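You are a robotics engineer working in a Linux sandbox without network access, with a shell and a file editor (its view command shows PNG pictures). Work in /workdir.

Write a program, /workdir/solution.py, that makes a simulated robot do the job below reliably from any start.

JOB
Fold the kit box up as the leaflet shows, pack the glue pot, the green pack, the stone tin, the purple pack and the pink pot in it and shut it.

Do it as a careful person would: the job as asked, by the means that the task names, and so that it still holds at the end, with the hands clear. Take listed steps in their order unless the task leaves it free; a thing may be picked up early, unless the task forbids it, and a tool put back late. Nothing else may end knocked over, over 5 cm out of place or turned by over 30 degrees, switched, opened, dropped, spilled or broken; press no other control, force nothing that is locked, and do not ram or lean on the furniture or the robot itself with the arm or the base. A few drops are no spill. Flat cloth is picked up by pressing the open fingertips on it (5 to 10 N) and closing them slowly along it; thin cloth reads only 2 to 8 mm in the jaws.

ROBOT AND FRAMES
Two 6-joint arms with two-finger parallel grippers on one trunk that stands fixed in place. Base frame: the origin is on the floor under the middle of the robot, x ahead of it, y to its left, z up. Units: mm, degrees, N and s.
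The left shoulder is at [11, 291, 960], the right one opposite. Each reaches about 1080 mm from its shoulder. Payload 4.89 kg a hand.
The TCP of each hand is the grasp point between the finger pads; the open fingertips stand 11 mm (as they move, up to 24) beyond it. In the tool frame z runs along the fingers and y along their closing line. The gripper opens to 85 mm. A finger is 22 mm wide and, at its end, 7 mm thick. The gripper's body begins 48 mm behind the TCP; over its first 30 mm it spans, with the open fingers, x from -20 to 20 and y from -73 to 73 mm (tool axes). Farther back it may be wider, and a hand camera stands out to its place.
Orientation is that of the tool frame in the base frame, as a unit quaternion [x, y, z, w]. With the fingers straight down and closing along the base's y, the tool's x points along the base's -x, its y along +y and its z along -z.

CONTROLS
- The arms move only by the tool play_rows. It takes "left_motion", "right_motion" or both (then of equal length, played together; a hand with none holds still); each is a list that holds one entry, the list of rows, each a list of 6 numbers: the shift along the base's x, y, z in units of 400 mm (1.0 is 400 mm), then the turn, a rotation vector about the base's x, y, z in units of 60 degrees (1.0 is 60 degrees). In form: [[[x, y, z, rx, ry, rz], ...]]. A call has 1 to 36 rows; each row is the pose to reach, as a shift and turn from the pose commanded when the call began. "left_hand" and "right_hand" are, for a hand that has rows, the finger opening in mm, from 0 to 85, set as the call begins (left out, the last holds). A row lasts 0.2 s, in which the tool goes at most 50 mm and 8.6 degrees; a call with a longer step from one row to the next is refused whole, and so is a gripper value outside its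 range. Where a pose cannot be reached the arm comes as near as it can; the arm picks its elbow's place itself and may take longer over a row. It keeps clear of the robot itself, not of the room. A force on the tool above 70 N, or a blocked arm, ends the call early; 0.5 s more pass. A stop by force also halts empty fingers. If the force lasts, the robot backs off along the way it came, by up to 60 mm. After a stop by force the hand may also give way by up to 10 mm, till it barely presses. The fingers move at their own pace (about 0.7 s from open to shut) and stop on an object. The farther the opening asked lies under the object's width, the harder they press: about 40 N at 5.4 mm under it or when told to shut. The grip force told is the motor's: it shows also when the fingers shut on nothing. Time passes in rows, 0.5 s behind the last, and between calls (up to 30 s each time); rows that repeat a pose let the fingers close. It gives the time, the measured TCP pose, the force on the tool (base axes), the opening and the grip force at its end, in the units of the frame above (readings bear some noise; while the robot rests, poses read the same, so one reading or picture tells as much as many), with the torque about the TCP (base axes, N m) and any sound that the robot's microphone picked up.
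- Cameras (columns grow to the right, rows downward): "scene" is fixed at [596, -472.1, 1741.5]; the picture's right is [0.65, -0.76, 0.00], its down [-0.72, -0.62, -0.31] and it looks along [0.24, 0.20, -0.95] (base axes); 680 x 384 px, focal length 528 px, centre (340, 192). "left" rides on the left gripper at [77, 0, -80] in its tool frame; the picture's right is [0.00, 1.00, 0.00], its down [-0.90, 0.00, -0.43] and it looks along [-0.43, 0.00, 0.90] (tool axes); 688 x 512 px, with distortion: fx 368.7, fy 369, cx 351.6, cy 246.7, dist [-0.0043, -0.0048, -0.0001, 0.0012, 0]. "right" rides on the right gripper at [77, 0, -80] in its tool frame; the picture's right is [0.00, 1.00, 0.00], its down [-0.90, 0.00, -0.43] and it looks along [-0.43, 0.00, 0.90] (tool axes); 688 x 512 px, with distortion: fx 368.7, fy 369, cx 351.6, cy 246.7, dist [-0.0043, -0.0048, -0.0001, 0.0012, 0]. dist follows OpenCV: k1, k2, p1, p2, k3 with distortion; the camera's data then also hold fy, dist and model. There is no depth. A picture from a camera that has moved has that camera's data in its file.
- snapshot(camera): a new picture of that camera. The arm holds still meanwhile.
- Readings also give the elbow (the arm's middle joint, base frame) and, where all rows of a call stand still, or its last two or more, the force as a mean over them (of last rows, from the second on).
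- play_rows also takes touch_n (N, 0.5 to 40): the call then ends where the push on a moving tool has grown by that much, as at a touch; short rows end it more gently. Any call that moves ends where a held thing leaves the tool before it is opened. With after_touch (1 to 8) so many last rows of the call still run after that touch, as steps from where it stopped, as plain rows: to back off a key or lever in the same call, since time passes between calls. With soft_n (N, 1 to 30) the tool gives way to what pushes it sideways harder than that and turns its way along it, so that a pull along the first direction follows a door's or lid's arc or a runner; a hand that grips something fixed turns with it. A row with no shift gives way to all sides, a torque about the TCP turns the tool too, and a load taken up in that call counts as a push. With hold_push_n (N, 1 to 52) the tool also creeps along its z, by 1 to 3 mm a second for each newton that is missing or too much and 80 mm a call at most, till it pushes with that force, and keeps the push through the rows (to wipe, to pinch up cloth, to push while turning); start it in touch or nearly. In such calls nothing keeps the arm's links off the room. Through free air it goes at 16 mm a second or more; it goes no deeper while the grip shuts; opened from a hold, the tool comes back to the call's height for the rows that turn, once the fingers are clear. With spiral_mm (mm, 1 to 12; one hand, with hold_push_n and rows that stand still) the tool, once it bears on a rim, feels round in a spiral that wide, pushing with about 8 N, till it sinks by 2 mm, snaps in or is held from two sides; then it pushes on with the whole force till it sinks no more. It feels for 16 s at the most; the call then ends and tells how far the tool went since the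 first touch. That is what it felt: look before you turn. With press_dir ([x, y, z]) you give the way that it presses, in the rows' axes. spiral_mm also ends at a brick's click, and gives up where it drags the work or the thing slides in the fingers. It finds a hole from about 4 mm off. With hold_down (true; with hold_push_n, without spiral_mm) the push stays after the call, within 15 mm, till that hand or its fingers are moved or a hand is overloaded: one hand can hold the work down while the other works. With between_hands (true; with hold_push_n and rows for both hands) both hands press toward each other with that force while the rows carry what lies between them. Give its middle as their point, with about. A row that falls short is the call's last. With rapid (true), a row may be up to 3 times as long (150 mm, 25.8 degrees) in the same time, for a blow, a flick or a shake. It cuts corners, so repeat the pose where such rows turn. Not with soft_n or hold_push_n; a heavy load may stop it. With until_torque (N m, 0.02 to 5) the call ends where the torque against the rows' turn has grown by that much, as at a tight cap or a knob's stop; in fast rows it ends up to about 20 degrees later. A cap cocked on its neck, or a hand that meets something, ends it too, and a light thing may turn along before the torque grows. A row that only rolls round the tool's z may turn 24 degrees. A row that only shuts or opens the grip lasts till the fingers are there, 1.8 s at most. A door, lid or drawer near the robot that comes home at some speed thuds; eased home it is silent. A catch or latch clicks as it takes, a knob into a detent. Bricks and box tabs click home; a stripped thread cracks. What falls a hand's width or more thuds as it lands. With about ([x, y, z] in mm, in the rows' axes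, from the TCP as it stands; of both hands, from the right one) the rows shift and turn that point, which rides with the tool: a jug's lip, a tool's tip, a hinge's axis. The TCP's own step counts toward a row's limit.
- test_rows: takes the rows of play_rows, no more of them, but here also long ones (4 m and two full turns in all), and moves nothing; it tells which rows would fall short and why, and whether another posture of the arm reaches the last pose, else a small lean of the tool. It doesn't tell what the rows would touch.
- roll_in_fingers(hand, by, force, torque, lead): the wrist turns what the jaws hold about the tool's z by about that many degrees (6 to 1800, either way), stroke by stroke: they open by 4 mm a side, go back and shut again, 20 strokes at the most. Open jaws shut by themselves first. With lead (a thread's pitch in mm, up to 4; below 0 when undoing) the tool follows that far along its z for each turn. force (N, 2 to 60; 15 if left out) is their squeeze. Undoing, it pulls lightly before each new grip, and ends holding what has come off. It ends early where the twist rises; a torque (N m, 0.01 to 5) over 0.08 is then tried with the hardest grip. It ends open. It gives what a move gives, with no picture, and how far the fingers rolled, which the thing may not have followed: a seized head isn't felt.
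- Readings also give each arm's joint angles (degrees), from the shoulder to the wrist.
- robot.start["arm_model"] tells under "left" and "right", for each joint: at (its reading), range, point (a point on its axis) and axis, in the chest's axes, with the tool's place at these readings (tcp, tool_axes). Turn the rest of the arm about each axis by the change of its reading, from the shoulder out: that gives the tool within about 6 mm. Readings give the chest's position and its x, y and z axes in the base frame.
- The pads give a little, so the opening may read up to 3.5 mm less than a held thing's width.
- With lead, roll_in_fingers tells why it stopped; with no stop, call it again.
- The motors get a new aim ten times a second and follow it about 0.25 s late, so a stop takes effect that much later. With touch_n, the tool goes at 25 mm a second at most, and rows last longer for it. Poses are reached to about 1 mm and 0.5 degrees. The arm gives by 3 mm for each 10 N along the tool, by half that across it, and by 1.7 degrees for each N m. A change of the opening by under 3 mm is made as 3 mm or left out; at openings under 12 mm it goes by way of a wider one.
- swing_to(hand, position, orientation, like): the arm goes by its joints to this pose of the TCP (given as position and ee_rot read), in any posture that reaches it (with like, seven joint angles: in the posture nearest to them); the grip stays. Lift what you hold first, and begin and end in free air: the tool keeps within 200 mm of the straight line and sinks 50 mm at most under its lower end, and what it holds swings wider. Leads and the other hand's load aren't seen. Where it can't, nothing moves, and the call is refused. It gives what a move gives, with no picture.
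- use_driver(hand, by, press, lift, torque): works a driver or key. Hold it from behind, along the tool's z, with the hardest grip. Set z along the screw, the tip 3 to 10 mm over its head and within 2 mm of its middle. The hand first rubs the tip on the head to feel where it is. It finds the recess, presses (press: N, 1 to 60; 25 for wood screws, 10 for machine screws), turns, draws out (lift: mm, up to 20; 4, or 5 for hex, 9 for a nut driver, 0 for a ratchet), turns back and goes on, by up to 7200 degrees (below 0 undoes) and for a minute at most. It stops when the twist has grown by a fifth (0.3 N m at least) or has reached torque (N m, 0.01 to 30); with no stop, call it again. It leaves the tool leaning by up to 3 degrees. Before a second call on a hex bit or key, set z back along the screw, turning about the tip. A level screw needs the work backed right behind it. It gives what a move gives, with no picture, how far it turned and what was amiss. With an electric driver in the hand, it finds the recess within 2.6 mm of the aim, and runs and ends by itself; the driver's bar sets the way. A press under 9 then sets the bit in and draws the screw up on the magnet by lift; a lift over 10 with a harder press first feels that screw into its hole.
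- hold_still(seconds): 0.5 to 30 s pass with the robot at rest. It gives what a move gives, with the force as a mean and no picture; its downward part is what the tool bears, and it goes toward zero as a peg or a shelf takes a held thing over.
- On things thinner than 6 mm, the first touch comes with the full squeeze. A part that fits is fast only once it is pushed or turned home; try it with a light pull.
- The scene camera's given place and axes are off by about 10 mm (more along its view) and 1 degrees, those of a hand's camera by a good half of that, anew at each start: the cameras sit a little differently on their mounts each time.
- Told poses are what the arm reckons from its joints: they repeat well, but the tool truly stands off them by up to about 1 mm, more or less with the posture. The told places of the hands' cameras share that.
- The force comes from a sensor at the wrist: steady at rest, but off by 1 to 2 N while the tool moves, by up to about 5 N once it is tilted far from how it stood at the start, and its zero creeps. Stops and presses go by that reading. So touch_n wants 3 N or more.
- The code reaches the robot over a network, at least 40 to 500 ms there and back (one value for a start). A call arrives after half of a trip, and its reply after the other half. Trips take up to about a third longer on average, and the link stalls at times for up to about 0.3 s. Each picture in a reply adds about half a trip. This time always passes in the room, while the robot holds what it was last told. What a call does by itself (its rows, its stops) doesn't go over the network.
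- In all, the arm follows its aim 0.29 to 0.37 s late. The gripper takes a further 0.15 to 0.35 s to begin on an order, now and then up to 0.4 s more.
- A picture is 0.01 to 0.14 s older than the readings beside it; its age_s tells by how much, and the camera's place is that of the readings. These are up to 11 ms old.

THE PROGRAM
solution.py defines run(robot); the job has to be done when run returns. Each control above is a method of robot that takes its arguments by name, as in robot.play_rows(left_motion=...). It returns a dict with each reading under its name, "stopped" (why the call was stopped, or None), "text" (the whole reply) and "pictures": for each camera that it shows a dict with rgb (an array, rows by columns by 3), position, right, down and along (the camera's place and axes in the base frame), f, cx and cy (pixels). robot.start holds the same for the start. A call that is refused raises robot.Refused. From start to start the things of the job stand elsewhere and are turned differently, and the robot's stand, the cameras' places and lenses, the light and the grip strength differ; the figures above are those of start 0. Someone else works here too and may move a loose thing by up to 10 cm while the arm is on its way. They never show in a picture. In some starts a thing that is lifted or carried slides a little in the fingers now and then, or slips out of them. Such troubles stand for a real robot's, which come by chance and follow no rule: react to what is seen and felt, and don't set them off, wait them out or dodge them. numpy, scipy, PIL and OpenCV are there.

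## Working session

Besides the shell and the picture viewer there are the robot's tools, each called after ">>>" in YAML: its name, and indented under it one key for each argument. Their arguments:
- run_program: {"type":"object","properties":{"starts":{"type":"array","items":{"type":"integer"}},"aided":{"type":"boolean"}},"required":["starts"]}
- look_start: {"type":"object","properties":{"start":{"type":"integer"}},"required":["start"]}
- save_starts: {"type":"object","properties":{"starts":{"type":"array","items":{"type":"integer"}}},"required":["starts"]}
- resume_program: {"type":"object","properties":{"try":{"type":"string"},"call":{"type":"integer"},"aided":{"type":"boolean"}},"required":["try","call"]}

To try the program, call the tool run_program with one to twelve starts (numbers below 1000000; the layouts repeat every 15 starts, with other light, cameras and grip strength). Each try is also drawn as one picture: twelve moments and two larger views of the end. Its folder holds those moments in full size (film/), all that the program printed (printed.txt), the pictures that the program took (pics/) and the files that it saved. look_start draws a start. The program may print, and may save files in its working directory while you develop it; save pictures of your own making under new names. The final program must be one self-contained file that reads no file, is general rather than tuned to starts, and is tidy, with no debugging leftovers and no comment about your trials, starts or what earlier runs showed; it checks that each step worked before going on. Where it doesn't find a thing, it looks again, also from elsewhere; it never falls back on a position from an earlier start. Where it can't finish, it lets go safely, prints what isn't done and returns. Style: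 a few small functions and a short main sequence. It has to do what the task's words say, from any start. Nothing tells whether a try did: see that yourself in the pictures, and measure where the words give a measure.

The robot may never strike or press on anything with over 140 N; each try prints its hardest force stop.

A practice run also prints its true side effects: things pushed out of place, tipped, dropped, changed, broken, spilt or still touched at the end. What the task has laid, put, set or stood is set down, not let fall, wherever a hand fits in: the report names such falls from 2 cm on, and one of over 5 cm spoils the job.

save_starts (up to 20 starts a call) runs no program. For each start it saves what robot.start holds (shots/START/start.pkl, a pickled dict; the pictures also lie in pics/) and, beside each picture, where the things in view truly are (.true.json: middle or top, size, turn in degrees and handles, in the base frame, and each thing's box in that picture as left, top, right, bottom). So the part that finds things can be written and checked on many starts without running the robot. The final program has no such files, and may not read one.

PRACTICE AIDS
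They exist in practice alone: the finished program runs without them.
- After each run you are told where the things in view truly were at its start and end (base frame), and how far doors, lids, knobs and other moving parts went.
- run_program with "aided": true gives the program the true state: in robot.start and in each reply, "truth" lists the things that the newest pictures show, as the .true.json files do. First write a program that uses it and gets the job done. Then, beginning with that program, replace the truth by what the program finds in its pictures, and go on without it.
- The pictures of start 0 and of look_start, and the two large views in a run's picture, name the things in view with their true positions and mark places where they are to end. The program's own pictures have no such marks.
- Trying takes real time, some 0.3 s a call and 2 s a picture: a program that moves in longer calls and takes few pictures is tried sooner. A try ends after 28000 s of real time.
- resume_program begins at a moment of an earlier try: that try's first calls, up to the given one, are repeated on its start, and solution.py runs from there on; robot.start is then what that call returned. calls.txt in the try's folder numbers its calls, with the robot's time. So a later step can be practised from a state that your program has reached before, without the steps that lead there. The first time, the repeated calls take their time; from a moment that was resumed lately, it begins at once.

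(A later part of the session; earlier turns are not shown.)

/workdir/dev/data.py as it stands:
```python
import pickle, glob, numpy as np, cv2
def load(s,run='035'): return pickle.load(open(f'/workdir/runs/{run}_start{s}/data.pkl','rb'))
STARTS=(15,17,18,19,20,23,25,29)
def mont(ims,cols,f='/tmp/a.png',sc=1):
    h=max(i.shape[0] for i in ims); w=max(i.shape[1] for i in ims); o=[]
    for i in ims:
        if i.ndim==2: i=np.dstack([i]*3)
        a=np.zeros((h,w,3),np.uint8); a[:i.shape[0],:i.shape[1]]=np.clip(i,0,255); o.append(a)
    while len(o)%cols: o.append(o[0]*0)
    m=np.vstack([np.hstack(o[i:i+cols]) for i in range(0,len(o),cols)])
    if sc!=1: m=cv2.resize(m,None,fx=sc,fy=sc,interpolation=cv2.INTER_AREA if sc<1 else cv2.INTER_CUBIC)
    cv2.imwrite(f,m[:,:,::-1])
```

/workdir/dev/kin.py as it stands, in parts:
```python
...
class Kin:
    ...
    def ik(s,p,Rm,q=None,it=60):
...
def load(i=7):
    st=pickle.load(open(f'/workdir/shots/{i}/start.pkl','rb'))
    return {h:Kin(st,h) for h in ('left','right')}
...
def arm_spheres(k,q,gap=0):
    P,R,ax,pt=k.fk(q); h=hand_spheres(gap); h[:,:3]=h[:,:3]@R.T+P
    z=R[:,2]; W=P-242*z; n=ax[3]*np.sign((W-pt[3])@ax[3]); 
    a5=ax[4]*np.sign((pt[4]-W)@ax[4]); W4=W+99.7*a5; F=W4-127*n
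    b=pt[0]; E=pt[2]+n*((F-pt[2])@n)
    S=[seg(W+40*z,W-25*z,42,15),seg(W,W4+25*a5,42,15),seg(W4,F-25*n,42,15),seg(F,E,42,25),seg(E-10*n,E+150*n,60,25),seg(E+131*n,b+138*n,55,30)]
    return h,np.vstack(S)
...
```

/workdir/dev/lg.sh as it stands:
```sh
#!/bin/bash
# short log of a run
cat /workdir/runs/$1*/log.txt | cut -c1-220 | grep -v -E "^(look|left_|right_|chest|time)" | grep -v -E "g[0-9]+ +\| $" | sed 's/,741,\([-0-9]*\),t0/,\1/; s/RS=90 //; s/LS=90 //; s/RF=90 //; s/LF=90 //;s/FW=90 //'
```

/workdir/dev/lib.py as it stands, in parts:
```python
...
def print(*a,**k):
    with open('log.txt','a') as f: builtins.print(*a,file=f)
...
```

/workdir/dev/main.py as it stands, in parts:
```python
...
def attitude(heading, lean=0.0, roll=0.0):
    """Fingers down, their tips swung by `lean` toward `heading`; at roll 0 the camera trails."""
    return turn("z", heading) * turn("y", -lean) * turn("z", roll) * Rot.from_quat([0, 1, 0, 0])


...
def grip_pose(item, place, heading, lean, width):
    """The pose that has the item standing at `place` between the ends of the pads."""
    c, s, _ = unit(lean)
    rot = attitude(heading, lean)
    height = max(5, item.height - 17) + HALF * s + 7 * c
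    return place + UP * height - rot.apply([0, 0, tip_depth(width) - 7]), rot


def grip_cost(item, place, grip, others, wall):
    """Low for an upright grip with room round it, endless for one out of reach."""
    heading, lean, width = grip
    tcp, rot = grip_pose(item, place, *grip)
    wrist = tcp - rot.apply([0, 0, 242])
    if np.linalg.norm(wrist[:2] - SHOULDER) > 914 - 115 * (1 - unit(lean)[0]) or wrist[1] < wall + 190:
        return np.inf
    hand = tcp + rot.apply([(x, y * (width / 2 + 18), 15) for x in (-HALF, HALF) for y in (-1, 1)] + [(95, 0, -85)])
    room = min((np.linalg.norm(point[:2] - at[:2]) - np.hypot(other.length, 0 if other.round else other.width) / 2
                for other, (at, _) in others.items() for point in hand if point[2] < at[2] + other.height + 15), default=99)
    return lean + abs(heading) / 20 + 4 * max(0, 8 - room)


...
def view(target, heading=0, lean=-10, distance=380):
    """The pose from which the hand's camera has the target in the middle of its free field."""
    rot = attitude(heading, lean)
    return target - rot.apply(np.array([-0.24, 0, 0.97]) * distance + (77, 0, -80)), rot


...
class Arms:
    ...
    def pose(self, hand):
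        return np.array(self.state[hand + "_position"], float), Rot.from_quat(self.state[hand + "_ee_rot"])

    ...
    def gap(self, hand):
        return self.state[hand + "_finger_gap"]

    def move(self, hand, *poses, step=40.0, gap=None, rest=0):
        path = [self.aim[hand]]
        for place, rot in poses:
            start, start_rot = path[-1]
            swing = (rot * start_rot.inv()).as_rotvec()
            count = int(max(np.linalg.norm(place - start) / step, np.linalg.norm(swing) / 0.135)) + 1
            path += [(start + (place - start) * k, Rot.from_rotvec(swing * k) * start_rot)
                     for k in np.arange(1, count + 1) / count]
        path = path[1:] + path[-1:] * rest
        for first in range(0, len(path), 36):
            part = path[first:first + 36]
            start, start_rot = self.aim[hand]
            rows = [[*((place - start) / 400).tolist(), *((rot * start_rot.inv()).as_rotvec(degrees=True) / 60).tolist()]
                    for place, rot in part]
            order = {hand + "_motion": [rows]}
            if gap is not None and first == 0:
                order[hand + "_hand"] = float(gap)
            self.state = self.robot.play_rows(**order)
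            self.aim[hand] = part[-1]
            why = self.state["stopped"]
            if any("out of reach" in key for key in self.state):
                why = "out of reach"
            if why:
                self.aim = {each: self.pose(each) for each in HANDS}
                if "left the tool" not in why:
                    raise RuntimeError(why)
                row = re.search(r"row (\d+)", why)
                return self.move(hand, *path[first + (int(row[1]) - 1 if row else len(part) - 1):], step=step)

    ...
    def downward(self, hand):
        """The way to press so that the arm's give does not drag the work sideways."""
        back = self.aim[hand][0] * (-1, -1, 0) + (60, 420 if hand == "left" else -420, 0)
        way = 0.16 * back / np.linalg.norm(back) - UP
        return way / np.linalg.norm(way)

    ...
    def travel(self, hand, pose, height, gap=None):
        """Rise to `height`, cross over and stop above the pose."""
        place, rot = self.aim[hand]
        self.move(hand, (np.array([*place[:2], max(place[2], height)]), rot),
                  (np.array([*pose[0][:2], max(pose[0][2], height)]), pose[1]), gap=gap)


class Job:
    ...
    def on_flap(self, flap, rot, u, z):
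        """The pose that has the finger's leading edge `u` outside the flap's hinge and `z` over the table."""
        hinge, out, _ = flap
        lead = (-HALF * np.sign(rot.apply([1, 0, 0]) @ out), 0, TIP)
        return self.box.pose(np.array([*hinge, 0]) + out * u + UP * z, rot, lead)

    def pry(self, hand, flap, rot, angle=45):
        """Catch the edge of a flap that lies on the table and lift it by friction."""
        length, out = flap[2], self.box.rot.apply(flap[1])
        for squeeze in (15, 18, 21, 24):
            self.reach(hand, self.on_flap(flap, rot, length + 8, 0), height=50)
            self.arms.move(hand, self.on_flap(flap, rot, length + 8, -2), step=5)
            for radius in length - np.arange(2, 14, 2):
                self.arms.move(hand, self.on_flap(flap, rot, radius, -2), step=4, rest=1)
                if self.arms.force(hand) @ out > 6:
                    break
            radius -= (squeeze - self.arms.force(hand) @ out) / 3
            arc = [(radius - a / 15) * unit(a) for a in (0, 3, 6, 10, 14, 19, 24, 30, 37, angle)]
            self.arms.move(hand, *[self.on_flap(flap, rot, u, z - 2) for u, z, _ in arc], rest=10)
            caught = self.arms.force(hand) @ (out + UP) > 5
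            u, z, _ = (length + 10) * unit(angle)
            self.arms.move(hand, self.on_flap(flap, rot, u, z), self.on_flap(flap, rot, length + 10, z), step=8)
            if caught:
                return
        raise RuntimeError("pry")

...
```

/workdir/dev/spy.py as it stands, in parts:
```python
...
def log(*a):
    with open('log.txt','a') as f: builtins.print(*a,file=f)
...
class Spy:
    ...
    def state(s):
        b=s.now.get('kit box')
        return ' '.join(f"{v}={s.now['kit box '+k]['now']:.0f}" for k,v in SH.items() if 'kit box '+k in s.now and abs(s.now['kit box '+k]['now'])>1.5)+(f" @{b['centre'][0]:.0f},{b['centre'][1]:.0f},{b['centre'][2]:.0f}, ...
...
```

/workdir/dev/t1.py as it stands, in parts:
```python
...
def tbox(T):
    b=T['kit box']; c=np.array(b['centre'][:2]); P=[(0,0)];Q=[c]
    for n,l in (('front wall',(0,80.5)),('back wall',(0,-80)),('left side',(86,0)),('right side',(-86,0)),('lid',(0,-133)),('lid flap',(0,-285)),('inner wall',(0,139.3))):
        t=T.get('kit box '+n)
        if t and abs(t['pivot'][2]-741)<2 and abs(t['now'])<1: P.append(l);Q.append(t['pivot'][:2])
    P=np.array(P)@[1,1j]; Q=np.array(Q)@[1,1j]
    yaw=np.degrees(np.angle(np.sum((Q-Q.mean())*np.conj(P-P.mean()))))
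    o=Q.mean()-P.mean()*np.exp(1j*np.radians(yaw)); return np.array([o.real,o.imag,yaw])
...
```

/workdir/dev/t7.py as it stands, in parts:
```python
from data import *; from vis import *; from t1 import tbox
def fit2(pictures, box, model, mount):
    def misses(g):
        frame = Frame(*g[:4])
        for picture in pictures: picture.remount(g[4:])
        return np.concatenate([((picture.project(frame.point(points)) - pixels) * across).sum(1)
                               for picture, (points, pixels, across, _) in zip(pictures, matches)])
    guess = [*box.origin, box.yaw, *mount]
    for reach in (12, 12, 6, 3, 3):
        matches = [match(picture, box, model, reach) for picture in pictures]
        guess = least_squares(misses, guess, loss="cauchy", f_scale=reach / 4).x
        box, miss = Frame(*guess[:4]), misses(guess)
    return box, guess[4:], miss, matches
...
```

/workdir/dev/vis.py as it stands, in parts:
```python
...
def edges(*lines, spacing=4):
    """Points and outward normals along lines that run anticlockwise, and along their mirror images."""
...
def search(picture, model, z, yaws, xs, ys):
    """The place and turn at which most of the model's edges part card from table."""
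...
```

```bash
cd /workdir && cat dev/kin.py; ./dev/lg.sh 032 | head -70; ls runs/032*/pics | head -30
```

```text
import numpy as np, pickle
from scipy.spatial.transform import Rotation as Rot
DOWN = Rot.from_quat([0,1,0,0])
def rz(a): return Rot.from_euler('z',a,degrees=True)
def ry(a): return Rot.from_euler('y',a,degrees=True)
def rx(a): return Rot.from_euler('x',a,degrees=True)
IDX=[0,1,3,4,5,6]
def rod(a,t):
    K=np.array([[0,-a[2],a[1]],[a[2],0,-a[0]],[-a[1],a[0],0]])
    return np.eye(3)+np.sin(t)*K+(1-np.cos(t))*K@K
class Kin:
    def __init__(s,start,h):
        m=start['arm_model'][h]; c=np.array(start['chest position'])
        s.q0=np.array(m['at'])[IDX]; s.ax=np.array(m['axis'])[IDX]; s.ax/=np.linalg.norm(s.ax,axis=1)[:,None]
        s.pt=np.array(m['point'])[IDX]+c; s.tcp=np.array(m['tcp'])+c; s.R0=np.array(m['tool_axes']).T
        s.rng=np.array(m['range'])[IDX]
    def fk(s,q):
        R=np.eye(3); t=np.zeros(3); ax=[]; pt=[]
        for i in range(6):
            ax.append(R@s.ax[i]); pt.append(R@s.pt[i]+t)
            Ri=rod(s.ax[i],np.radians(q[i]-s.q0[i]))
            t=t+R@(s.pt[i]-Ri@s.pt[i]); R=R@Ri
        return R@s.tcp+t, R@s.R0, np.array(ax), np.array(pt)
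    def ik(s,p,Rm,q=None,it=60):
        q=np.array(s.q0 if q is None else q,float)
        for _ in range(it):
            P,R,ax,pt=s.fk(q)
            e=np.r_[np.array(p)-P, 300*Rot.from_matrix(Rm@R.T).as_rotvec()]
            if np.linalg.norm(e)<0.1: break
            J=np.vstack([np.cross(ax,P-pt).T,300*ax.T])
            dq=np.degrees(np.linalg.solve(J.T@J+100*np.eye(6),J.T@e))
            dq*=min(1,15/np.abs(dq).max())
            q=np.clip(q+dq,s.rng[:,0],s.rng[:,1])
        return q,np.linalg.norm(e)
def load(i=7):
    st=pickle.load(open(f'/workdir/shots/{i}/start.pkl','rb'))
    return {h:Kin(st,h) for h in ('left','right')}
def ori(az,tilt,roll=0): return rz(az)*ry(-tilt)*rz(roll)*DOWN
def seg(a,b,r,d=12):
    a=np.array(a,float); b=np.array(b,float); n=max(2,int(np.linalg.norm(b-a)/d)+2)
    return np.c_[np.linspace(a,b,n),np.full(n,r)]
def tipz(gap):
    s=(42.5-gap/2); dy=37-s+0.0   # spring link 57 long
    return 11+np.sqrt(57.15**2-(dy)**2)-np.sqrt(57.15**2-37**2)
def hand_spheres(gap=0):
    g=gap/2; t=tipz(gap); S=[]
    for sg in (1,-1):
        for x in (-7,0,7):
            S.append(seg((x,sg*(g+3.5),t-3.5),(x,sg*(g+3.5),t-36),3.5,4))
        for x in (-3,3): S.append(seg((x,sg*(g+8),t-10),(x,sg*(g+8),t-36),5,5))
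        ko=60+13*gap/85
        for x in (-7,7):
            S.append(seg((x,sg*(g+6),t-44),(x,sg*(g+25),t-50),7,6))
            S.append(seg((x,sg*(g+25),t-50),(x,sg*(ko-7),-62-20*gap/85),7,7))
        for x in (-13,13): S.append(seg((x,sg*(g+6),t-44),(x,sg*13,-80),6.5,7))
        S.append(seg((0,sg*(ko-8),-62-20*gap/85),(0,sg*30,-88),10,8))
        S.append(seg((0,sg*22,-70),(0,sg*22,-85),20,8))
    S.append(seg((0,0,-68),(0,0,-70),20))
    S.append(seg((0,0,-112),(0,0,-200),38.5))
    for y in (-8,8): S.append(seg((81,y,-86),(85,y,-95),14)); S.append(seg((-47,y,-76),(-47,y,-92),12,8))
    S.append(seg((37,0,-110),(75,0,-92),8))
    return np.vstack(S)
def arm_spheres(k,q,gap=0):
    P,R,ax,pt=k.fk(q); h=hand_spheres(gap); h[:,:3]=h[:,:3]@R.T+P
    z=R[:,2]; W=P-242*z; n=ax[3]*np.sign((W-pt[3])@ax[3]); 
    a5=ax[4]*np.sign((pt[4]-W)@ax[4]); W4=W+99.7*a5; F=W4-127*n
    b=pt[0]; E=pt[2]+n*((F-pt[2])@n)
    S=[seg(W+40*z,W-25*z,42,15),seg(W,W4+25*a5,42,15),seg(W4,F-25*n,42,15),seg(F,E,42,25),seg(E-10*n,E+150*n,60,25),seg(E+131*n,b+138*n,55,30)]
    return h,np.vstack(S)
def gapd(A,B):
    d=np.linalg.norm(A[:,None,:3]-B[None,:,:3],axis=2)-A[:,None,3]-B[None,:,3]
    return d.min()
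2 498s L[560.5 110.3 939.6] F[0.5 -0.6 0.0] g0   | RB=85 LB=85 WT=82 BW=36 FL=62 RW=98 LW=97 @702,-49,1
3 503s R[856.3 -346.7 964.3] F[-0.3 0.0 -0.2] g0   | RS=89 WT=82 IW=97 FL=62 RW=98 LW=97 @702,-49,1
glue pot 0 12 34
5 507s R[942.5 -95.3 851.6] F[-0.5 -0.5 -0.6] g52   | RS=89 LS=89 LB=85 WT=82 IW=97 BW=36 LW=97 @702,-49,1
12 518s R[698.2 -49.4 853.1] F[-0.1 0.0 -0.9] g34   | RS=89 LS=89 RB=85 LB=85 WT=82 IW=97 BW=36 @702,-49,1
(array([702., -50., 740.]), -160.0)
18 527s R[894.3 -47.3 873.1] F[-0.5 0.4 0.6] g46  right hand out of reach, approached as far as the arm can: row 6 (row 6: joint 3 at its end (1 is at the shoulder); short by 7.0 mm and 1.0  IK!right105 | RS=89 LS=89 RF=
green pack -23.0 12 48
20 530s R[966.2 -196.7 849.8] F[-1.5 -0.7 -0.1] g67   | RS=89 LS=89 LB=85 WT=82 IW=97 LW=97 @702,-49,1
26 538s R[894.5 -46.7 834.4] F[-0.8 -0.9 -1.0] g47   | RS=89 LS=89 LB=85 WT=82 IW=97 BW=36 LW=97 @702,-49,1
27 541s R[739.3 -49.2 839.1] F[-0.5 -0.7 -0.9] g47   | RS=89 LS=89 RB=85 LB=85 WT=82 IW=97 BW=36 @702,-49,1
(array([749., -50., 740.]), -89.0)
33 551s R[894.6 -47.0 874.0] F[-0.3 0.7 -1.0] g60   | RS=89 LS=89 LB=85 WT=82 IW=97 BW=36 LW=97 @702,-49,1
stone tin 0 0 42
35 554s R[943.5 -314.9 850.1] F[0.0 0.7 -0.1] g60   | RS=89 LB=85 WT=82 IW=97 LW=97 @702,-49,1
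41 563s R[893.9 -46.6 835.3] F[0.8 0.7 -0.3] g41   | RS=89 LS=89 LB=85 WT=82 IW=97 BW=36 LW=97 @702,-49,1
42 566s R[694.9 -93.4 839.0] F[-0.2 0.1 0.0] g41   | RS=89 LS=89 RB=85 LB=85 WT=82 IW=97 BW=36 @702,-49,1
(array([ 695., -102.,  740.]), -73.0)
48 577s R[894.3 -46.6 873.3] F[-0.1 0.6 0.2] g54  IK!right7 | RS=89 LS=89 LB=85 WT=82 IW=97 BW=36 LW=97 @702,-49,1
purple pack -89.0 6 32
50 580s R[926.3 -420.0 850.3] F[-0.9 0.5 -0.5] g50  WALL17 | RS=89 RB=85 WT=82 IW=97 LW=97 @702,-49,1
51 581s R[926.2 -419.8 818.9] F[-0.4 0.2 0.0] g50  WALL17 | 
52 583s R[926.9 -425.1 768.9] F[0.1 0.1 0.1] g50  WALL12 | 
53 585s R[926.9 -425.1 769.1] F[0.0 0.1 -0.1] g32  WALL12 | 
54 586s R[926.3 -423.1 784.2] F[0.5 0.1 -1.0] g32  WALL14 | 
55 587s R[926.7 -418.0 834.1] F[-0.6 0.7 -1.7] g32  WALL19 | 
56 590s R[894.2 -59.7 834.6] F[-1.0 0.3 -0.8] g32  right hand out of reach, approached as far as the arm can: row 10 (row 10: joint 3 at its end (1 is at the shoulder); short by 13.0 mm and 0 IK!right102 | RS=89 LS=89 LB
57 593s R[645.6 -63.5 840.5] F[0.2 0.6 -0.8] g32   | RS=89 LS=89 RB=85 LB=85 WT=82 IW=97 BW=36 RW=98 @702,-49,1
(array([646., -64., 740.]), -179.0)
63 603s R[893.3 -60.1 873.2] F[-0.2 0.1 0.1] g44   | RS=89 LS=89 LB=85 WT=82 IW=97 BW=36 LW=97 @702,-49,1
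pink pot -10 6 34
65 607s R[983.1 -414.5 849.1] F[0.3 0.7 -0.4] g53  WALL1 | RS=89 RB=85 WT=82 IW=97 LW=97 @702,-49,1
66 608s R[983.2 -413.8 822.3] F[-0.2 0.6 0.1] g53  WALL-0 | 
67 609s R[990.1 -412.7 783.2] F[-0.5 4.4 14.5] g54  WALL-0 | 
68 612s R[988.8 -415.2 778.2] F[-1.1 -0.1 3.4] g30 stopped in row 4 (right hand): the held thing left the tool; WALL-2 | 
69 614s R[996.2 -399.7 773.2] F[-0.8 0.5 3.7] g33  WALL13 | 
70 615s R[994.9 -400.0 786.9] F[-0.6 -0.1 1.9] g31  WALL14 | 
71 616s R[989.5 -399.0 835.2] F[0.3 0.5 -1.2] g30  WALL15 | 
72 619s R[901.3 -44.5 832.5] F[-0.5 0.6 0.0] g30   | LS=89 LB=85 WT=82 IW=97 BW=36 LW=97 @702,-49,1
73 622s R[701.7 -8.0 842.6] F[0.5 1.2 0.2] g30   | RS=89 LS=89 RB=85 LB=85 WT=82 IW=97 BW=36 @702,-49,1
(array([1005., -385.,  740.]), 9.0)
79 633s R[893.9 -44.7 870.8] F[0.1 0.8 -0.2] g46  right hand out of reach, approached as far as the arm can: row 12 (row 12: joint 3 at its end (1 is at the shoulder); short by 9.0 mm and 3. IK!right114 | RS=89 LS=89 RF=
80 634s R[891.2 -45.5 891.3] F[0.2 1.2 -0.1] g46  right hand out of reach, approached as far as the arm can: row 1 (row 1: joint 3 at its end (1 is at the shoulder); short by 11.0 mm and 0.0 IK!right209 | 
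82 638s L[700.4 45.0 859.4] F[-0.1 0.3 0.7] g0   | RS=89 LS=89 LB=85 WT=82 IW=97 @702,-49,1
86 644s R[891.1 -65.3 750.1] F[-0.7 2.2 5.0] g86 stopped in row 5 (right hand): the force on the tool passed  stops so far: 1, the hardest at 70 N  | 
260_scene.json
260_scene.png
263_scene.json
263_scene.png
276_right.json
276_right.png
278_scene.json
278_scene.png
291_right.json
291_right.png
293_scene.json
293_scene.png
306_right.json
306_right.png
308_scene.json
308_scene.png
321_right.json
321_right.png
323_scene.json
323_scene.png
337_right.json
337_right.png
340_scene.json
340_scene.png
```

```bash
cd /workdir/dev && cat > t8.py <<'E'
from kin import *; from main import view, SHOULDER
K=load(7); k=K['right']
for d in (380,):
  for y in (-400,-300,-200,-100,0,100):
    o=[]
    for x in (650,700,750,800,850,900,950,1000,1040):
        for lean in range(-14,46,2):
            p,r=view(np.array([x,y,740.]),0,lean,d); q,e=k.ik(p+(8,0,8),r.as_matrix())
            if e<.5: break
        S=np.vstack(arm_spheres(k,q,85))
        o.append(f"{np.hypot(x-60,y+420):.0f}:{lean}/{(S[:,1]-S[:,3]).min()+590:.0f}")
    print(y,*o)
E
python3 t8.py; grep -h -i -o "stopped in row.\{0,90\}" ../runs/*/log.txt ../runs/*/printed.txt ../runs/*/calls.txt | sed 's/row [0-9]*/row N/' | sort | uniq -c | sort -rn | head; grep -h "heard" ../runs/028*/log.txt | head -3
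```

```text
-400 590:-14/14 640:-14/12 690:-14/11 740:-12/11 790:-6/11 840:-2/11 890:4/11 940:8/10 980:12/10
-300 602:-14/98 651:-14/98 700:-14/98 750:-12/98 799:-6/98 849:-2/98 898:4/98 948:8/98 987:12/98
-200 630:-14/136 677:-14/140 724:-14/144 772:-10/146 820:-4/144 868:0/146 917:6/144 965:10/146 1004:14/146
-100 671:-14/176 716:-14/184 761:-10/187 806:-6/190 852:0/187 899:4/190 946:10/188 993:14/190 1031:18/191
0 724:-14/227 766:-12/239 808:-6/234 851:0/231 895:4/235 939:8/239 984:14/235 1030:18/240 1066:22/241
100 786:-10/236 825:-4/236 864:0/237 904:6/236 946:10/237 988:16/237 1031:20/237 1074:26/237 1109:30/238
     13 stopped in row N (right hand): the force on the tool changed by as muc 
      5 stopped in row N (left hand): the force on the tool changed by as much 
      2 stopped in row N (right hand): the held thing left the tool;  | RS=89 LS=89 RF=90 LF=90 RB=85 LB=84 FW=9
      2 stopped in row N (right hand): the force on the tool changed by as much as was asked; the commanded pose
      2 stopped in row N (left hand): the force on the tool changed by as much as was asked; the commanded pose 
      1 stopped in row N (right hand): the held thing left the tool; WALL-2 | 
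      1 stopped in row N (right hand): the held thing left the tool;  |  @698,-208,741,1,t0
      1 stopped in row N (right hand): the held thing left the tool  | RS=89 LS=89 RB=85 LB=84 FW=90 WT=83 IW=9
      1 stopped in row N (right hand): the held thing left the tool  | 
      1 stopped in row N (right hand): the force on the tool passed its limit at 70 N (the readings are from aft
14 305s R[774.1 -131.8 817.1] F[1.2 1.2 3.5] g0 stopped in row 5 (left hand): the held thing left the tool;  heard: click, click  | RS=89 LS=89 RF=90 LF=90 RB=85 LB=84 FW=90 WT=85 IW=96 @703,-210,741,2,t0
```

```bash
cd /workdir/dev && cp main.py main_v2.py && cat > kit.py <<'E'
"""Folds the kit box, packs the five things into it and shuts it.

The box's frame has its origin on the table under the middle of the base, y toward the front wall and z up.
One hand holds the card down while the other folds it; the right hand's camera finds and checks everything.
"""
import re
from collections import namedtuple
from itertools import product

import cv2
import numpy as np
from scipy.optimize import least_squares
from scipy.spatial.transform import Rotation as Rot

HANDS = ("left", "right")
SHOULDERS = {"left": np.array([60.0, 420.0, 0.0]), "right": np.array([60.0, -420.0, 0.0])}
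UP = np.array([0.0, 0.0, 1.0])
TIP = 23.6          # shut fingertips beyond the TCP
HALF = 11.0         # half of a finger's width
SET = 0.6           # share of a fold that a crease keeps ...
SET_TIME = 7.0      # ... once it has been held this long
CARD = 0.09         # how much yellower the card is than the table
DESK = 740.0        # a desk's usual height, till this one is measured
TRAY_SIZE, TRAY_HEIGHT = 184.0, 22.0
FOLD_PLACE, PACK_PLACE, WALL = (-33, -363, 0), (-30, -201, 0), -743     # from the middle of the tray

# paint: the share of its width that is coloured, and from which height; hue: its range in degrees
Item = namedtuple("Item", "name length width height round paint hue vivid spot heading")
ITEMS = (Item("glue pot", 34, 34, 33, True, (0.9, 22), (96, 140), 0.16, (0, 0, 2), 0),
         Item("green pack", 48, 34, 20, False, (1, 1), (194, 238), 0.2, (47, 0, 2), 0),
         Item("stone tin", 42, 42, 20, True, (0.86, 20), (-14, 8), 0.26, (0, -44, 2), -90),
         Item("purple pack", 44, 32, 22, False, (0.97, 2), (26, 58), 0.12, (-47, 0, 2), 0),
         Item("pink pot", 34, 34, 26, True, (0.94, 4), (10, 30), 0.28, (0, 42, 2), 90))
Sighting = namedtuple("Sighting", "score place yaw")
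Grip = namedtuple("Grip", "heading lean width")
Flap = namedtuple("Flap", "hinge out length")


class Stuck(Exception):
    """A step did not go as it should."""


# ---------------------------------------------------------------- geometry

def turn(axis, degrees):
    return Rot.from_euler(axis, degrees, degrees=True)


def unit(degrees):
    return np.array([np.cos(np.radians(degrees)), np.sin(np.radians(degrees)), 0.0])


def span(vector):
    """The length of a vector as seen from above."""
    return np.linalg.norm(vector[..., :2], axis=-1)


def grid(xs, ys, z):
    x, y = np.meshgrid(xs, ys, indexing="ij")
    return np.dstack([x, y, np.full(x.shape, float(z))])


def attitude(heading, lean=0.0, roll=0.0):
    """Fingers down, their tips swung by `lean` toward `heading`; at roll 0 the camera trails."""
    return turn("z", heading) * turn("y", -lean) * turn("z", roll) * Rot.from_quat([0, 1, 0, 0])


def tip_depth(gap):
    """How far the fingertips stand beyond the TCP at an opening."""
    return np.sqrt(57.15 ** 2 - (gap / 2 - 5.5) ** 2) - 33.05


class Frame:
    def __init__(self, x, y, z, yaw):
        self.origin, self.yaw, self.rot = np.array([x, y, z], float), yaw, turn("z", yaw)

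    def point(self, local):
        return self.origin + self.rot.apply(local)

    def local(self, point):
        return self.rot.inv().apply(point - self.origin)

    def pose(self, local, rot, offset=(0, 0, TIP)):
        """The TCP's pose that puts the tool's point `offset` on a point of this frame."""
        rot = self.rot * rot
        return self.point(local) - rot.apply(offset), rot


# ---------------------------------------------------------------- seeing

def outline(corners, height=2):
    """Points at half height and outward normals along one side's edges and along their mirror images."""
    rows = []
    for start, end in zip(np.array(corners, float), np.array(corners[1:], float)):
        length = np.linalg.norm(end - start)
        way = (end - start) / length
        rows += [[(*(start + way * k), height / 2), (way[1], -way[0], 0)] for k in np.arange(3, length - 2, 4)]
    return np.concatenate([rows, np.array(rows) * (-1, 1, 1)])


LID = outline([(0, -330.5), (66, -330.5), (78.5, -286), (83, -279.5), (127, -262), (127, -187), (118, -169),
               (107, -153), (96, -143)])
BODY = outline([(96, -136.7), (126.5, -136.7), (136.3, -117), (136.3, -81), (138, -78), (138, 78), (136.3, 81),
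                (136.3, 117), (126.5, 137), (90, 137), (83.3, 142), (80, 189), (0, 190)])
BLANK = np.concatenate([LID, BODY])
TUB = outline([(87.5, -70), (87.5, 81.5), (0, 81.5)], 53)


class Picture:
    """A hand camera's picture; `card` is 0 on the table, 1 on the card and more on brown things."""

    def __init__(self, data, mount):
        self.data = data
        self.log = np.log(cv2.GaussianBlur(data["rgb"].astype(np.float32), (0, 0), 0.7) + 4)
        yellowness = np.float32([0.5, 0.5, -1])
        lit = self.log[self.log[..., 1] > np.log(45)]
        counts, levels = np.histogram(lit @ yellowness, np.arange(-0.4, 0.6, 0.01))
        counts = np.convolve(counts, (1, 2, 1), "same")
        palest = levels[np.argmax(counts > 0.3 * counts.max())]
        self.white = lit[abs(lit @ yellowness - palest - 0.02) < 0.02].mean(0)
        self.card = (self.log - self.white) @ yellowness / CARD
        self.card[self.log[..., 1] < np.log(35)] = np.nan
        self.remount(mount)

    def remount(self, mount):
        """Correct the camera's told place by a shift and a turn in its own axes."""
        told = np.column_stack([self.data[axis] for axis in ("right", "down", "along")])
        self.eye = self.data["position"] + told @ mount[:3]
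        self.axes = told @ Rot.from_rotvec(mount[3:], degrees=True).as_matrix()

    def project(self, points):
        ray = (points - self.eye) @ self.axes
        x, y = np.moveaxis(ray[..., :2] / np.maximum(ray[..., 2:], 1), -1, 0).clip(-2, 2)
        k1, k2, p1, p2, k3 = self.data["dist"]
        r = np.minimum(x * x + y * y, 2)
        bulge = 1 + r * (k1 + r * (k2 + r * k3))
        u = x * bulge + 2 * p1 * x * y + p2 * (r + 2 * x * x)
        v = y * bulge + 2 * p2 * x * y + p1 * (r + 2 * y * y)
        return np.stack([self.data["cx"] + self.data["f"] * u, self.data["cy"] + self.data["fy"] * v], -1)

    def sample(self, layer, points):
        """A layer's values at a table of points; nan where they are out of sight."""
        return cv2.remap(layer, self.project(points).astype(np.float32), None, cv2.INTER_LINEAR,
                         borderValue=(np.nan,) * 4)


def search_box(picture, near, edges):
    """Roughly the place and turn, about `near`, at which most of the edges part card from something else."""
    tops, normals = edges[::len(edges) // 50, 0] * (1, 1, 2), edges[::len(edges) // 50, 1]
    places = (near.origin + grid(np.arange(-150, 151, 6), np.arange(-150, 151, 6), 0)).reshape(-1, 1, 3)
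    best = []
    for yaw in near.yaw + np.arange(-54, 55, 3):
        inner, outer = (picture.sample(picture.card, places + turn("z", yaw).apply(tops + side * normals))
                        for side in (-5, 5))
        scores = ((abs(inner - 1) < 0.5) & (abs(outer - 1) > 0.5)).sum(1)
        best.append((scores.max(), *places[scores.argmax(), 0], yaw))
    return Frame(*max(best)[1:])


def match_edges(picture, box, edges, reach):
    """The edge points that show as a clean step from card to table, with each step's pixel and direction."""
    normals = box.rot.apply(edges[:, 1])
    facing = ((picture.eye - box.point(edges[:, 0])) * normals).sum(1) > 0
    local = edges[:, 0] * np.where(facing[:, None], (1, 1, 0), (1, 1, 2))
    steps = np.arange(-reach - 4, reach + 4.1, 0.5)
    card = picture.sample(picture.card, box.point(local)[:, None] + steps[:, None] * normals[:, None])
    inner, outer = card[:, :5].mean(1), card[:, -5:].mean(1)
    clean = (abs(inner - 1.2) < 0.65) & (abs(outer) < 0.45) & (inner - outer > 0.6) & np.isfinite(card.sum(1))
    share = ((card - outer[:, None])[clean] / (inner - outer)[clean, None]).clip(-0.1, 1.1)
    found = box.point(local)[clean] + normals[clean] * (share.sum(1, keepdims=True) - len(steps) / 2) / 2
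    pixels = picture.project(found)
    along = picture.project(found + np.cross(normals[clean], UP)) - pixels
    return local[clean], pixels, along[:, ::-1] * (1, -1) / span(along)[:, None]


def fit_box(pictures, box, edges, calibrate=False):
    """The box that fits the edges, the share of them that it explains and, to calibrate, the camera's mount."""
    def frame(guess):
        return Frame(*guess[:2], guess[3] if calibrate else box.origin[2], guess[2])

    def misses(guess):
        for picture in pictures if calibrate else ():
            picture.remount(guess[4:])
        return np.concatenate([((picture.project(frame(guess).point(points)) - pixels) * across).sum(1)
                               for picture, (points, pixels, across) in zip(pictures, matches)])

    guess = np.array([*box.origin[:2], box.yaw, box.origin[2], *np.zeros(6)])[:10 if calibrate else 3]
    for reach in (12, 12, 6, 3, 3):
        matches = [match_edges(picture, frame(guess), edges, reach) for picture in pictures]
        if sum(len(points) for points, _, _ in matches) > 20:
            guess = least_squares(misses, guess, loss="cauchy", f_scale=reach / 4).x
    return frame(guess), (abs(misses(guess)) < 1.5).sum() / len(edges) / len(pictures), guess[4:]


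def find_box(picture, near, edges):
    box, share, _ = fit_box([picture], near, edges)
    if share < 0.6:
        box, share, _ = max(fit_box([picture], search_box(picture, near, edges), edges), (box, share, None),
                            key=lambda fit: fit[1])
    return box if share > 0.4 else None


def find_tray(picture, table):
    """The foot of the middle of the brown patch that has the tray's size."""
    spots = grid(np.arange(400, 1100, 2), np.arange(-300, 500, 2), table + TRAY_HEIGHT)
    card = picture.sample(picture.card, spots)
    brown = cv2.morphologyEx((card > 2).astype(np.uint8), cv2.MORPH_CLOSE, np.ones((7, 7)))
    for patch in cv2.findContours(brown, cv2.RETR_EXTERNAL, cv2.CHAIN_APPROX_SIMPLE)[0]:
        (column, row), size, _ = cv2.minAreaRect(patch)
        if np.allclose(np.multiply(size, 2), TRAY_SIZE, atol=25):
            return spots[round(row), round(column)] - UP * TRAY_HEIGHT
    return None


def silhouette(item, yaw, eye, level):
    """The item's coloured part, as `eye` sees it on the plane at `level`; all from the middle of its foot."""
    share, lowest = item.paint
    rim = [unit(a) for a in range(0, 360, 15)] if item.round else list(product((1, -1), (1, -1), (0,)))
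    rim = turn("z", yaw).apply(np.array(rim) * (item.length, item.width, 0) * share / 2)
    rays = np.vstack([rim + UP * lowest, rim + UP * item.height]) - eye
    return cv2.convexHull((eye + rays * (level - eye[2]) / rays[:, 2:])[:, :2].astype(np.float32))


def find_item(picture, item, spots):
    """The patch of the item's colour that is most like it in shape; `spots` is a millimetre grid on the table."""
    level = (item.paint[1] + item.height) / 2
    red, green, blue = np.moveaxis(picture.sample(picture.log, spots + UP * level) - picture.white, -1, 0)
    hue = (np.degrees(np.arctan2(blue - green, red - green)) + 90) % 360 - 90
    mask = (hue > item.hue[0]) & (hue < item.hue[1]) & (np.hypot(red - green, blue - green) > item.vivid)
    mask = cv2.morphologyEx(mask.astype(np.uint8), cv2.MORPH_OPEN, np.ones((3, 3)))
    mask = cv2.morphologyEx(mask, cv2.MORPH_CLOSE, np.ones((5, 5)))
    best = Sighting(0, None, 0)
    for patch in cv2.findContours(mask, cv2.RETR_EXTERNAL, cv2.CHAIN_APPROX_SIMPLE)[0]:
        if not 300 < cv2.contourArea(patch) < 4000:
            continue
        hull = cv2.convexHull(patch[..., ::-1].astype(np.float32))
        moments = cv2.moments(hull)
        middle = np.float32([moments["m10"], moments["m01"], 0]) / np.float32(moments["m00"])
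        place = spots[0, 0] + middle
        for yaw in (0,) if item.round else range(-90, 90, 2):
            shape = silhouette(item, yaw, picture.eye - place, level)
            shared = cv2.intersectConvexConvex(hull - middle[:2], shape)[0]
            score = shared / (moments["m00"] + cv2.contourArea(shape) - shared)
            if score > best.score:
                best = Sighting(score, place, yaw)
    return best


class Eye:
    """The right hand's camera, and where it has seen things."""

    def __init__(self, arms):
        self.arms, self.mount, self.table = arms, np.zeros(6), DESK
        self.box = self.tray = None
        self.seen = {}

    def shoot(self, target, heading=0, lean=None, distance=380):
        """A picture with the target in the middle of the field that the fingers leave free."""
        target = np.array([*target[:2], self.table])
        if self.tray is not None:
            target[1] = max(target[1], self.tray[1] + WALL + 230)
        if lean is None:
            lean = max(-14, (span(target - SHOULDERS["right"]) - 830) / 8)
        rot = attitude(heading, lean)
        self.arms.move("right", (target - rot.apply(np.array([-0.24, 0, 0.97]) * distance + (77, 0, -80)), rot),
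                       gap=85, rest=1)
        return Picture(self.arms.robot.snapshot(camera="right")["pictures"]["right"], self.mount)

    def survey(self):
        """Find the tray and the flat blank; the blank, seen from all sides, also calibrates the camera."""
        for target in ((730, 40), (730, 120), (730, -80), (850, 40)):
            overview = self.shoot(target, 0, 10, 400)
            self.tray = find_tray(overview, self.table)
            if self.tray is not None:
                break
        else:
            raise Stuck("the tray is not to be seen")
        middle = self.tray + FOLD_PLACE + (55, 0, 0)
        pictures = [self.shoot(middle + (0, y, 0), heading, lean, distance) for y, heading, lean, distance in
                    ((10, 0, 25, 300), (-70, 50, 5, 380), (-40, -60, 15, 400), (-10, 0, -10, 430))]
        for picture in reversed(pictures):
            for each in pictures:
                each.remount(np.zeros(6))
            self.box, share, self.mount = fit_box(pictures, search_box(picture, Frame(*middle, 0), BLANK), BLANK, True)
            if share > 0.4:
                break
        else:
            raise Stuck("the blank is not to be seen")
        self.table = self.box.origin[2]
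        overview.remount(self.mount)
        tray = find_tray(overview, self.table)
        self.tray = np.array([*(self.tray if tray is None else tray)[:2], self.table])
        for picture in (overview, *pictures):
            self.note_items(picture)

    def find_box(self, edges):
        spot = (-70, 60, 0) if edges is TUB else (0, -150, 0)
        for aside in ((0, 0, 0), (70, -70, 0), (-60, 90, 0)):
            box = find_box(self.shoot(self.box.point(spot) + aside), self.box, edges)
            if box:
                self.box = box
                return
        raise Stuck("the box is not to be seen")

    def is_bare(self, *points, lean=None):
        """Whether no card is to be seen at these points of the box's frame."""
        points = self.box.point(points)
        picture = self.shoot(points.mean(0), lean=lean)
        card = picture.sample(picture.card, points[:, None] + grid((-1, 0, 1), (-8, -4, 0, 4, 8), 0).reshape(-1, 3))
        return bool((((card > 0.55) & (card < 2)).mean(1) < 0.4).all())

    def note_items(self, picture):
        spots = self.tray + grid(np.arange(-140, 370), np.arange(WALL, -20), 1)
        found = {item: find_item(picture, item, spots) for item in ITEMS}
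        self.seen.update({item: sighting for item, sighting in found.items() if sighting.score > 0.82})
        return found

    def find_item(self, item):
        """Look where the item was last, then all over the table, till it is seen whole."""
        targets = [self.seen.pop(item).place] if item in self.seen else []
        targets += [self.tray + (x, y, 0) for x, y in ((220, -250), (220, -500), (-30, -200), (130, -380), (130, -100))]
        sightings = []
        for target in targets:
            sightings.append(self.note_items(self.shoot(target))[item])
            if item in self.seen:
                return self.seen[item]
        best = max(sightings, key=lambda sighting: sighting.score)
        if best.score < 0.5:
            raise Stuck(f"the {item.name} is not to be seen")
        self.seen[item] = best
        return best


# ---------------------------------------------------------------- moving

class Arms:
    def __init__(self, robot):
        self.robot, self.state = robot, robot.start
        self.aim = {hand: self.pose(hand) for hand in HANDS}
        self.pressing = set()

    def pose(self, hand):
        return np.array(self.state[hand + "_position"], float), Rot.from_quat(self.state[hand + "_ee_rot"])

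    def force(self, hand):
        return np.array(self.state[hand + "_force"], float)

    def gap(self, hand):
        return self.state[hand + "_finger_gap"]

    def play(self, paths, **options):
        """One call with a row for each pose of each hand's path; gives the reason if it fell short."""
        for hand, path in paths.items():
            start, start_rot = self.aim[hand]
            rows = [[*(place - start) / 400, *(rot * start_rot.inv()).as_rotvec(degrees=True) / 60] for place, rot in path]
            options[hand + "_motion"] = [np.array(rows).tolist()]
        self.state = self.robot.play_rows(**options)
        why = self.state["stopped"] or next((key for key in self.state if "out of reach" in key), "")
        self.aim.update({hand: self.pose(hand) for hand in HANDS} if why else
                        {hand: path[-1] for hand, path in paths.items()})
        return why

    def move(self, hand, *poses, step=40.0, gap=None, rest=0, touch=None):
        """Go through the poses on straight lines; with `touch`, tells whether something was met."""
        path = [self.aim[hand]]
        for place, rot in poses:
            start, start_rot = path[-1]
            swing = (rot * start_rot.inv()).as_rotvec()
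            count = int(max(np.linalg.norm(place - start) / step, np.linalg.norm(swing) / 0.135)) + 1
            path += [(start + (place - start) * k, Rot.from_rotvec(swing * k) * start_rot)
                     for k in np.arange(1, count + 1) / count]
        path = path[1:] + path[-1:] * rest
        options = {name: float(value) for name, value in ((hand + "_hand", gap), ("touch_n", touch)) if value is not None}
        for first in range(0, len(path), 36):
            why = self.play({hand: path[first:first + 36]}, **options)
            if "left the tool" in why:
                row = re.search(r"row (\d+)", why)
                return self.move(hand, *path[first + int(row[1]) - 1 if row else -1:], step=step, touch=touch)
            if why and touch and "as was asked" in why:
                return True
            if why:
                raise Stuck(why)
        return False

    def shift(self, hand, by, **how):
        place, rot = self.aim[hand]
        return self.move(hand, (place + by, rot), **how)

    def travel(self, hand, pose, height, gap=None):
        """Rise to `height`, cross over and stop above the pose."""
        place, rot = self.aim[hand]
        self.move(hand, (np.array([*place[:2], max(place[2], height)]), rot),
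                  (np.array([*pose[0][:2], max(pose[0][2], height)]), pose[1]), gap=gap)

    def grip(self, hand, gap):
        self.move(hand, gap=min(gap, 85), rest=5)

    def wait(self, seconds):
        self.state = self.robot.hold_still(seconds=seconds)

    def downward(self, hand):
        """The way to press so that the arm's give does not drag the work sideways."""
        back = (SHOULDERS[hand] - self.aim[hand][0]) * (1, 1, 0)
        way = 0.16 * back / span(back) - UP
        return way / np.linalg.norm(way)

    def press(self, hand, newtons):
        """Press down, and keep pressing while the other hand works."""
        self.pressing.add(hand)
        self.play({hand: [self.aim[hand]] * 8}, hold_push_n=newtons, hold_down=True,
                  press_dir=self.downward(hand).tolist())

    def let_up(self, hand):
        if hand in self.pressing:
            self.pressing.remove(hand)
            self.shift(hand, -45 * self.downward(hand), step=8, rest=1)
            self.aim[hand] = self.pose(hand)[0], self.aim[hand][1]


# ---------------------------------------------------------------- folding

class Folder:
    """The hands' work on the card, for a box that stands at `box`."""

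    def __init__(self, arms, box):
        self.arms, self.box = arms, box

    def reach(self, hand, pose, gap=0, above=15.0, height=100):
        self.arms.travel(hand, pose, self.box.origin[2] + height, gap)
        self.arms.move(hand, (pose[0] + UP * above, pose[1]))

    def hold(self, hand, spot, rot):
        pose = self.box.pose([*spot, 2 + HALF * abs(rot.apply([1, 0, 0])[2])], rot)
        self.reach(hand, pose)
        self.arms.move(hand, pose, step=6)
        self.arms.press(hand, 45)

    def slide(self, goal):
        """Draw the card to the goal and square it, with one fingertip on the base and one on the back wall."""
        def at(hand, share, z):
            frame = Frame(*(self.box.origin + (goal - self.box.origin) * share), self.box.yaw * (1 - share))
            if hand == "left":
                return frame.pose((0, 20, 7 + z), attitude(-90, 28))
            return frame.pose((0, -125, 2 + z), attitude(0))

        course = [(0, z) for z in (9, 3, -3, -8, -8)] + [(k, -8) for k in np.linspace(0, 1, 26)] + [(1, -3), (1, 3), (1, 15)]
        for hand in reversed(HANDS):
            self.reach(hand, at(hand, 0, 0))
        self.arms.play({hand: [at(hand, *point) for point in course] for hand in HANDS})

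    def on_flap(self, flap, rot, u, z):
        """The pose that has the finger's leading edge `u` outside the flap's hinge and `z` over the table."""
        lead = (-HALF * np.sign(rot.apply([1, 0, 0]) @ flap.out), 0, TIP)
        return self.box.pose(np.array([*flap.hinge, 0]) + flap.out * u + UP * z, rot, lead)

    def pry(self, hand, flap, rot):
        """Catch the edge of a flap that lies on the table and lift it by friction."""
        out = self.box.rot.apply(flap.out)
        for squeeze in (15, 18, 21, 24):
            self.reach(hand, self.on_flap(flap, rot, flap.length + 8, 0), height=100 if squeeze == 15 else 50)
            self.arms.move(hand, self.on_flap(flap, rot, flap.length + 8, -2), step=5)
            for radius in flap.length - np.arange(2, 14, 2):
                self.arms.move(hand, self.on_flap(flap, rot, radius, -2), step=4, rest=1)
                if self.arms.force(hand) @ out > 6:
                    break
            radius -= (squeeze - self.arms.force(hand) @ out) / 3
            arc = [(radius - a / 15) * unit(a) for a in (0, 3, 6, 10, 14, 19, 24, 30, 37, 45)]
            self.arms.move(hand, *[self.on_flap(flap, rot, u, z - 2) for u, z, _ in arc], rest=10)
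            caught = self.arms.force(hand) @ (out + UP) > 5
            u, z, _ = (flap.length + 10) * unit(45)
            self.arms.move(hand, self.on_flap(flap, rot, u, z), self.on_flap(flap, rot, flap.length + 10, z), step=8)
            if caught:
                return
        raise Stuck("the finger does not catch the flap's edge")

    def crease(self, hand, flap, rot, angle, start=17, clear=8):
        """Get under a raised flap, fold it over to `angle` and hold it there till the crease has set."""
        def at(a):
            c, s, _ = unit(a)
            if a < 90:
                return self.on_flap(flap, rot, flap.length * c + s - 2 * c, flap.length * s - 12)
            return self.on_flap(flap, rot, (flap.length - 12) * c + s, 1 + (flap.length - 12) * s - c)

        self.arms.move(hand, *[self.on_flap(flap, rot, flap.length + clear, z) for z in (30, 3)], step=12)
        self.arms.move(hand, *[at(a) for a in np.linspace(start, angle, 24)])
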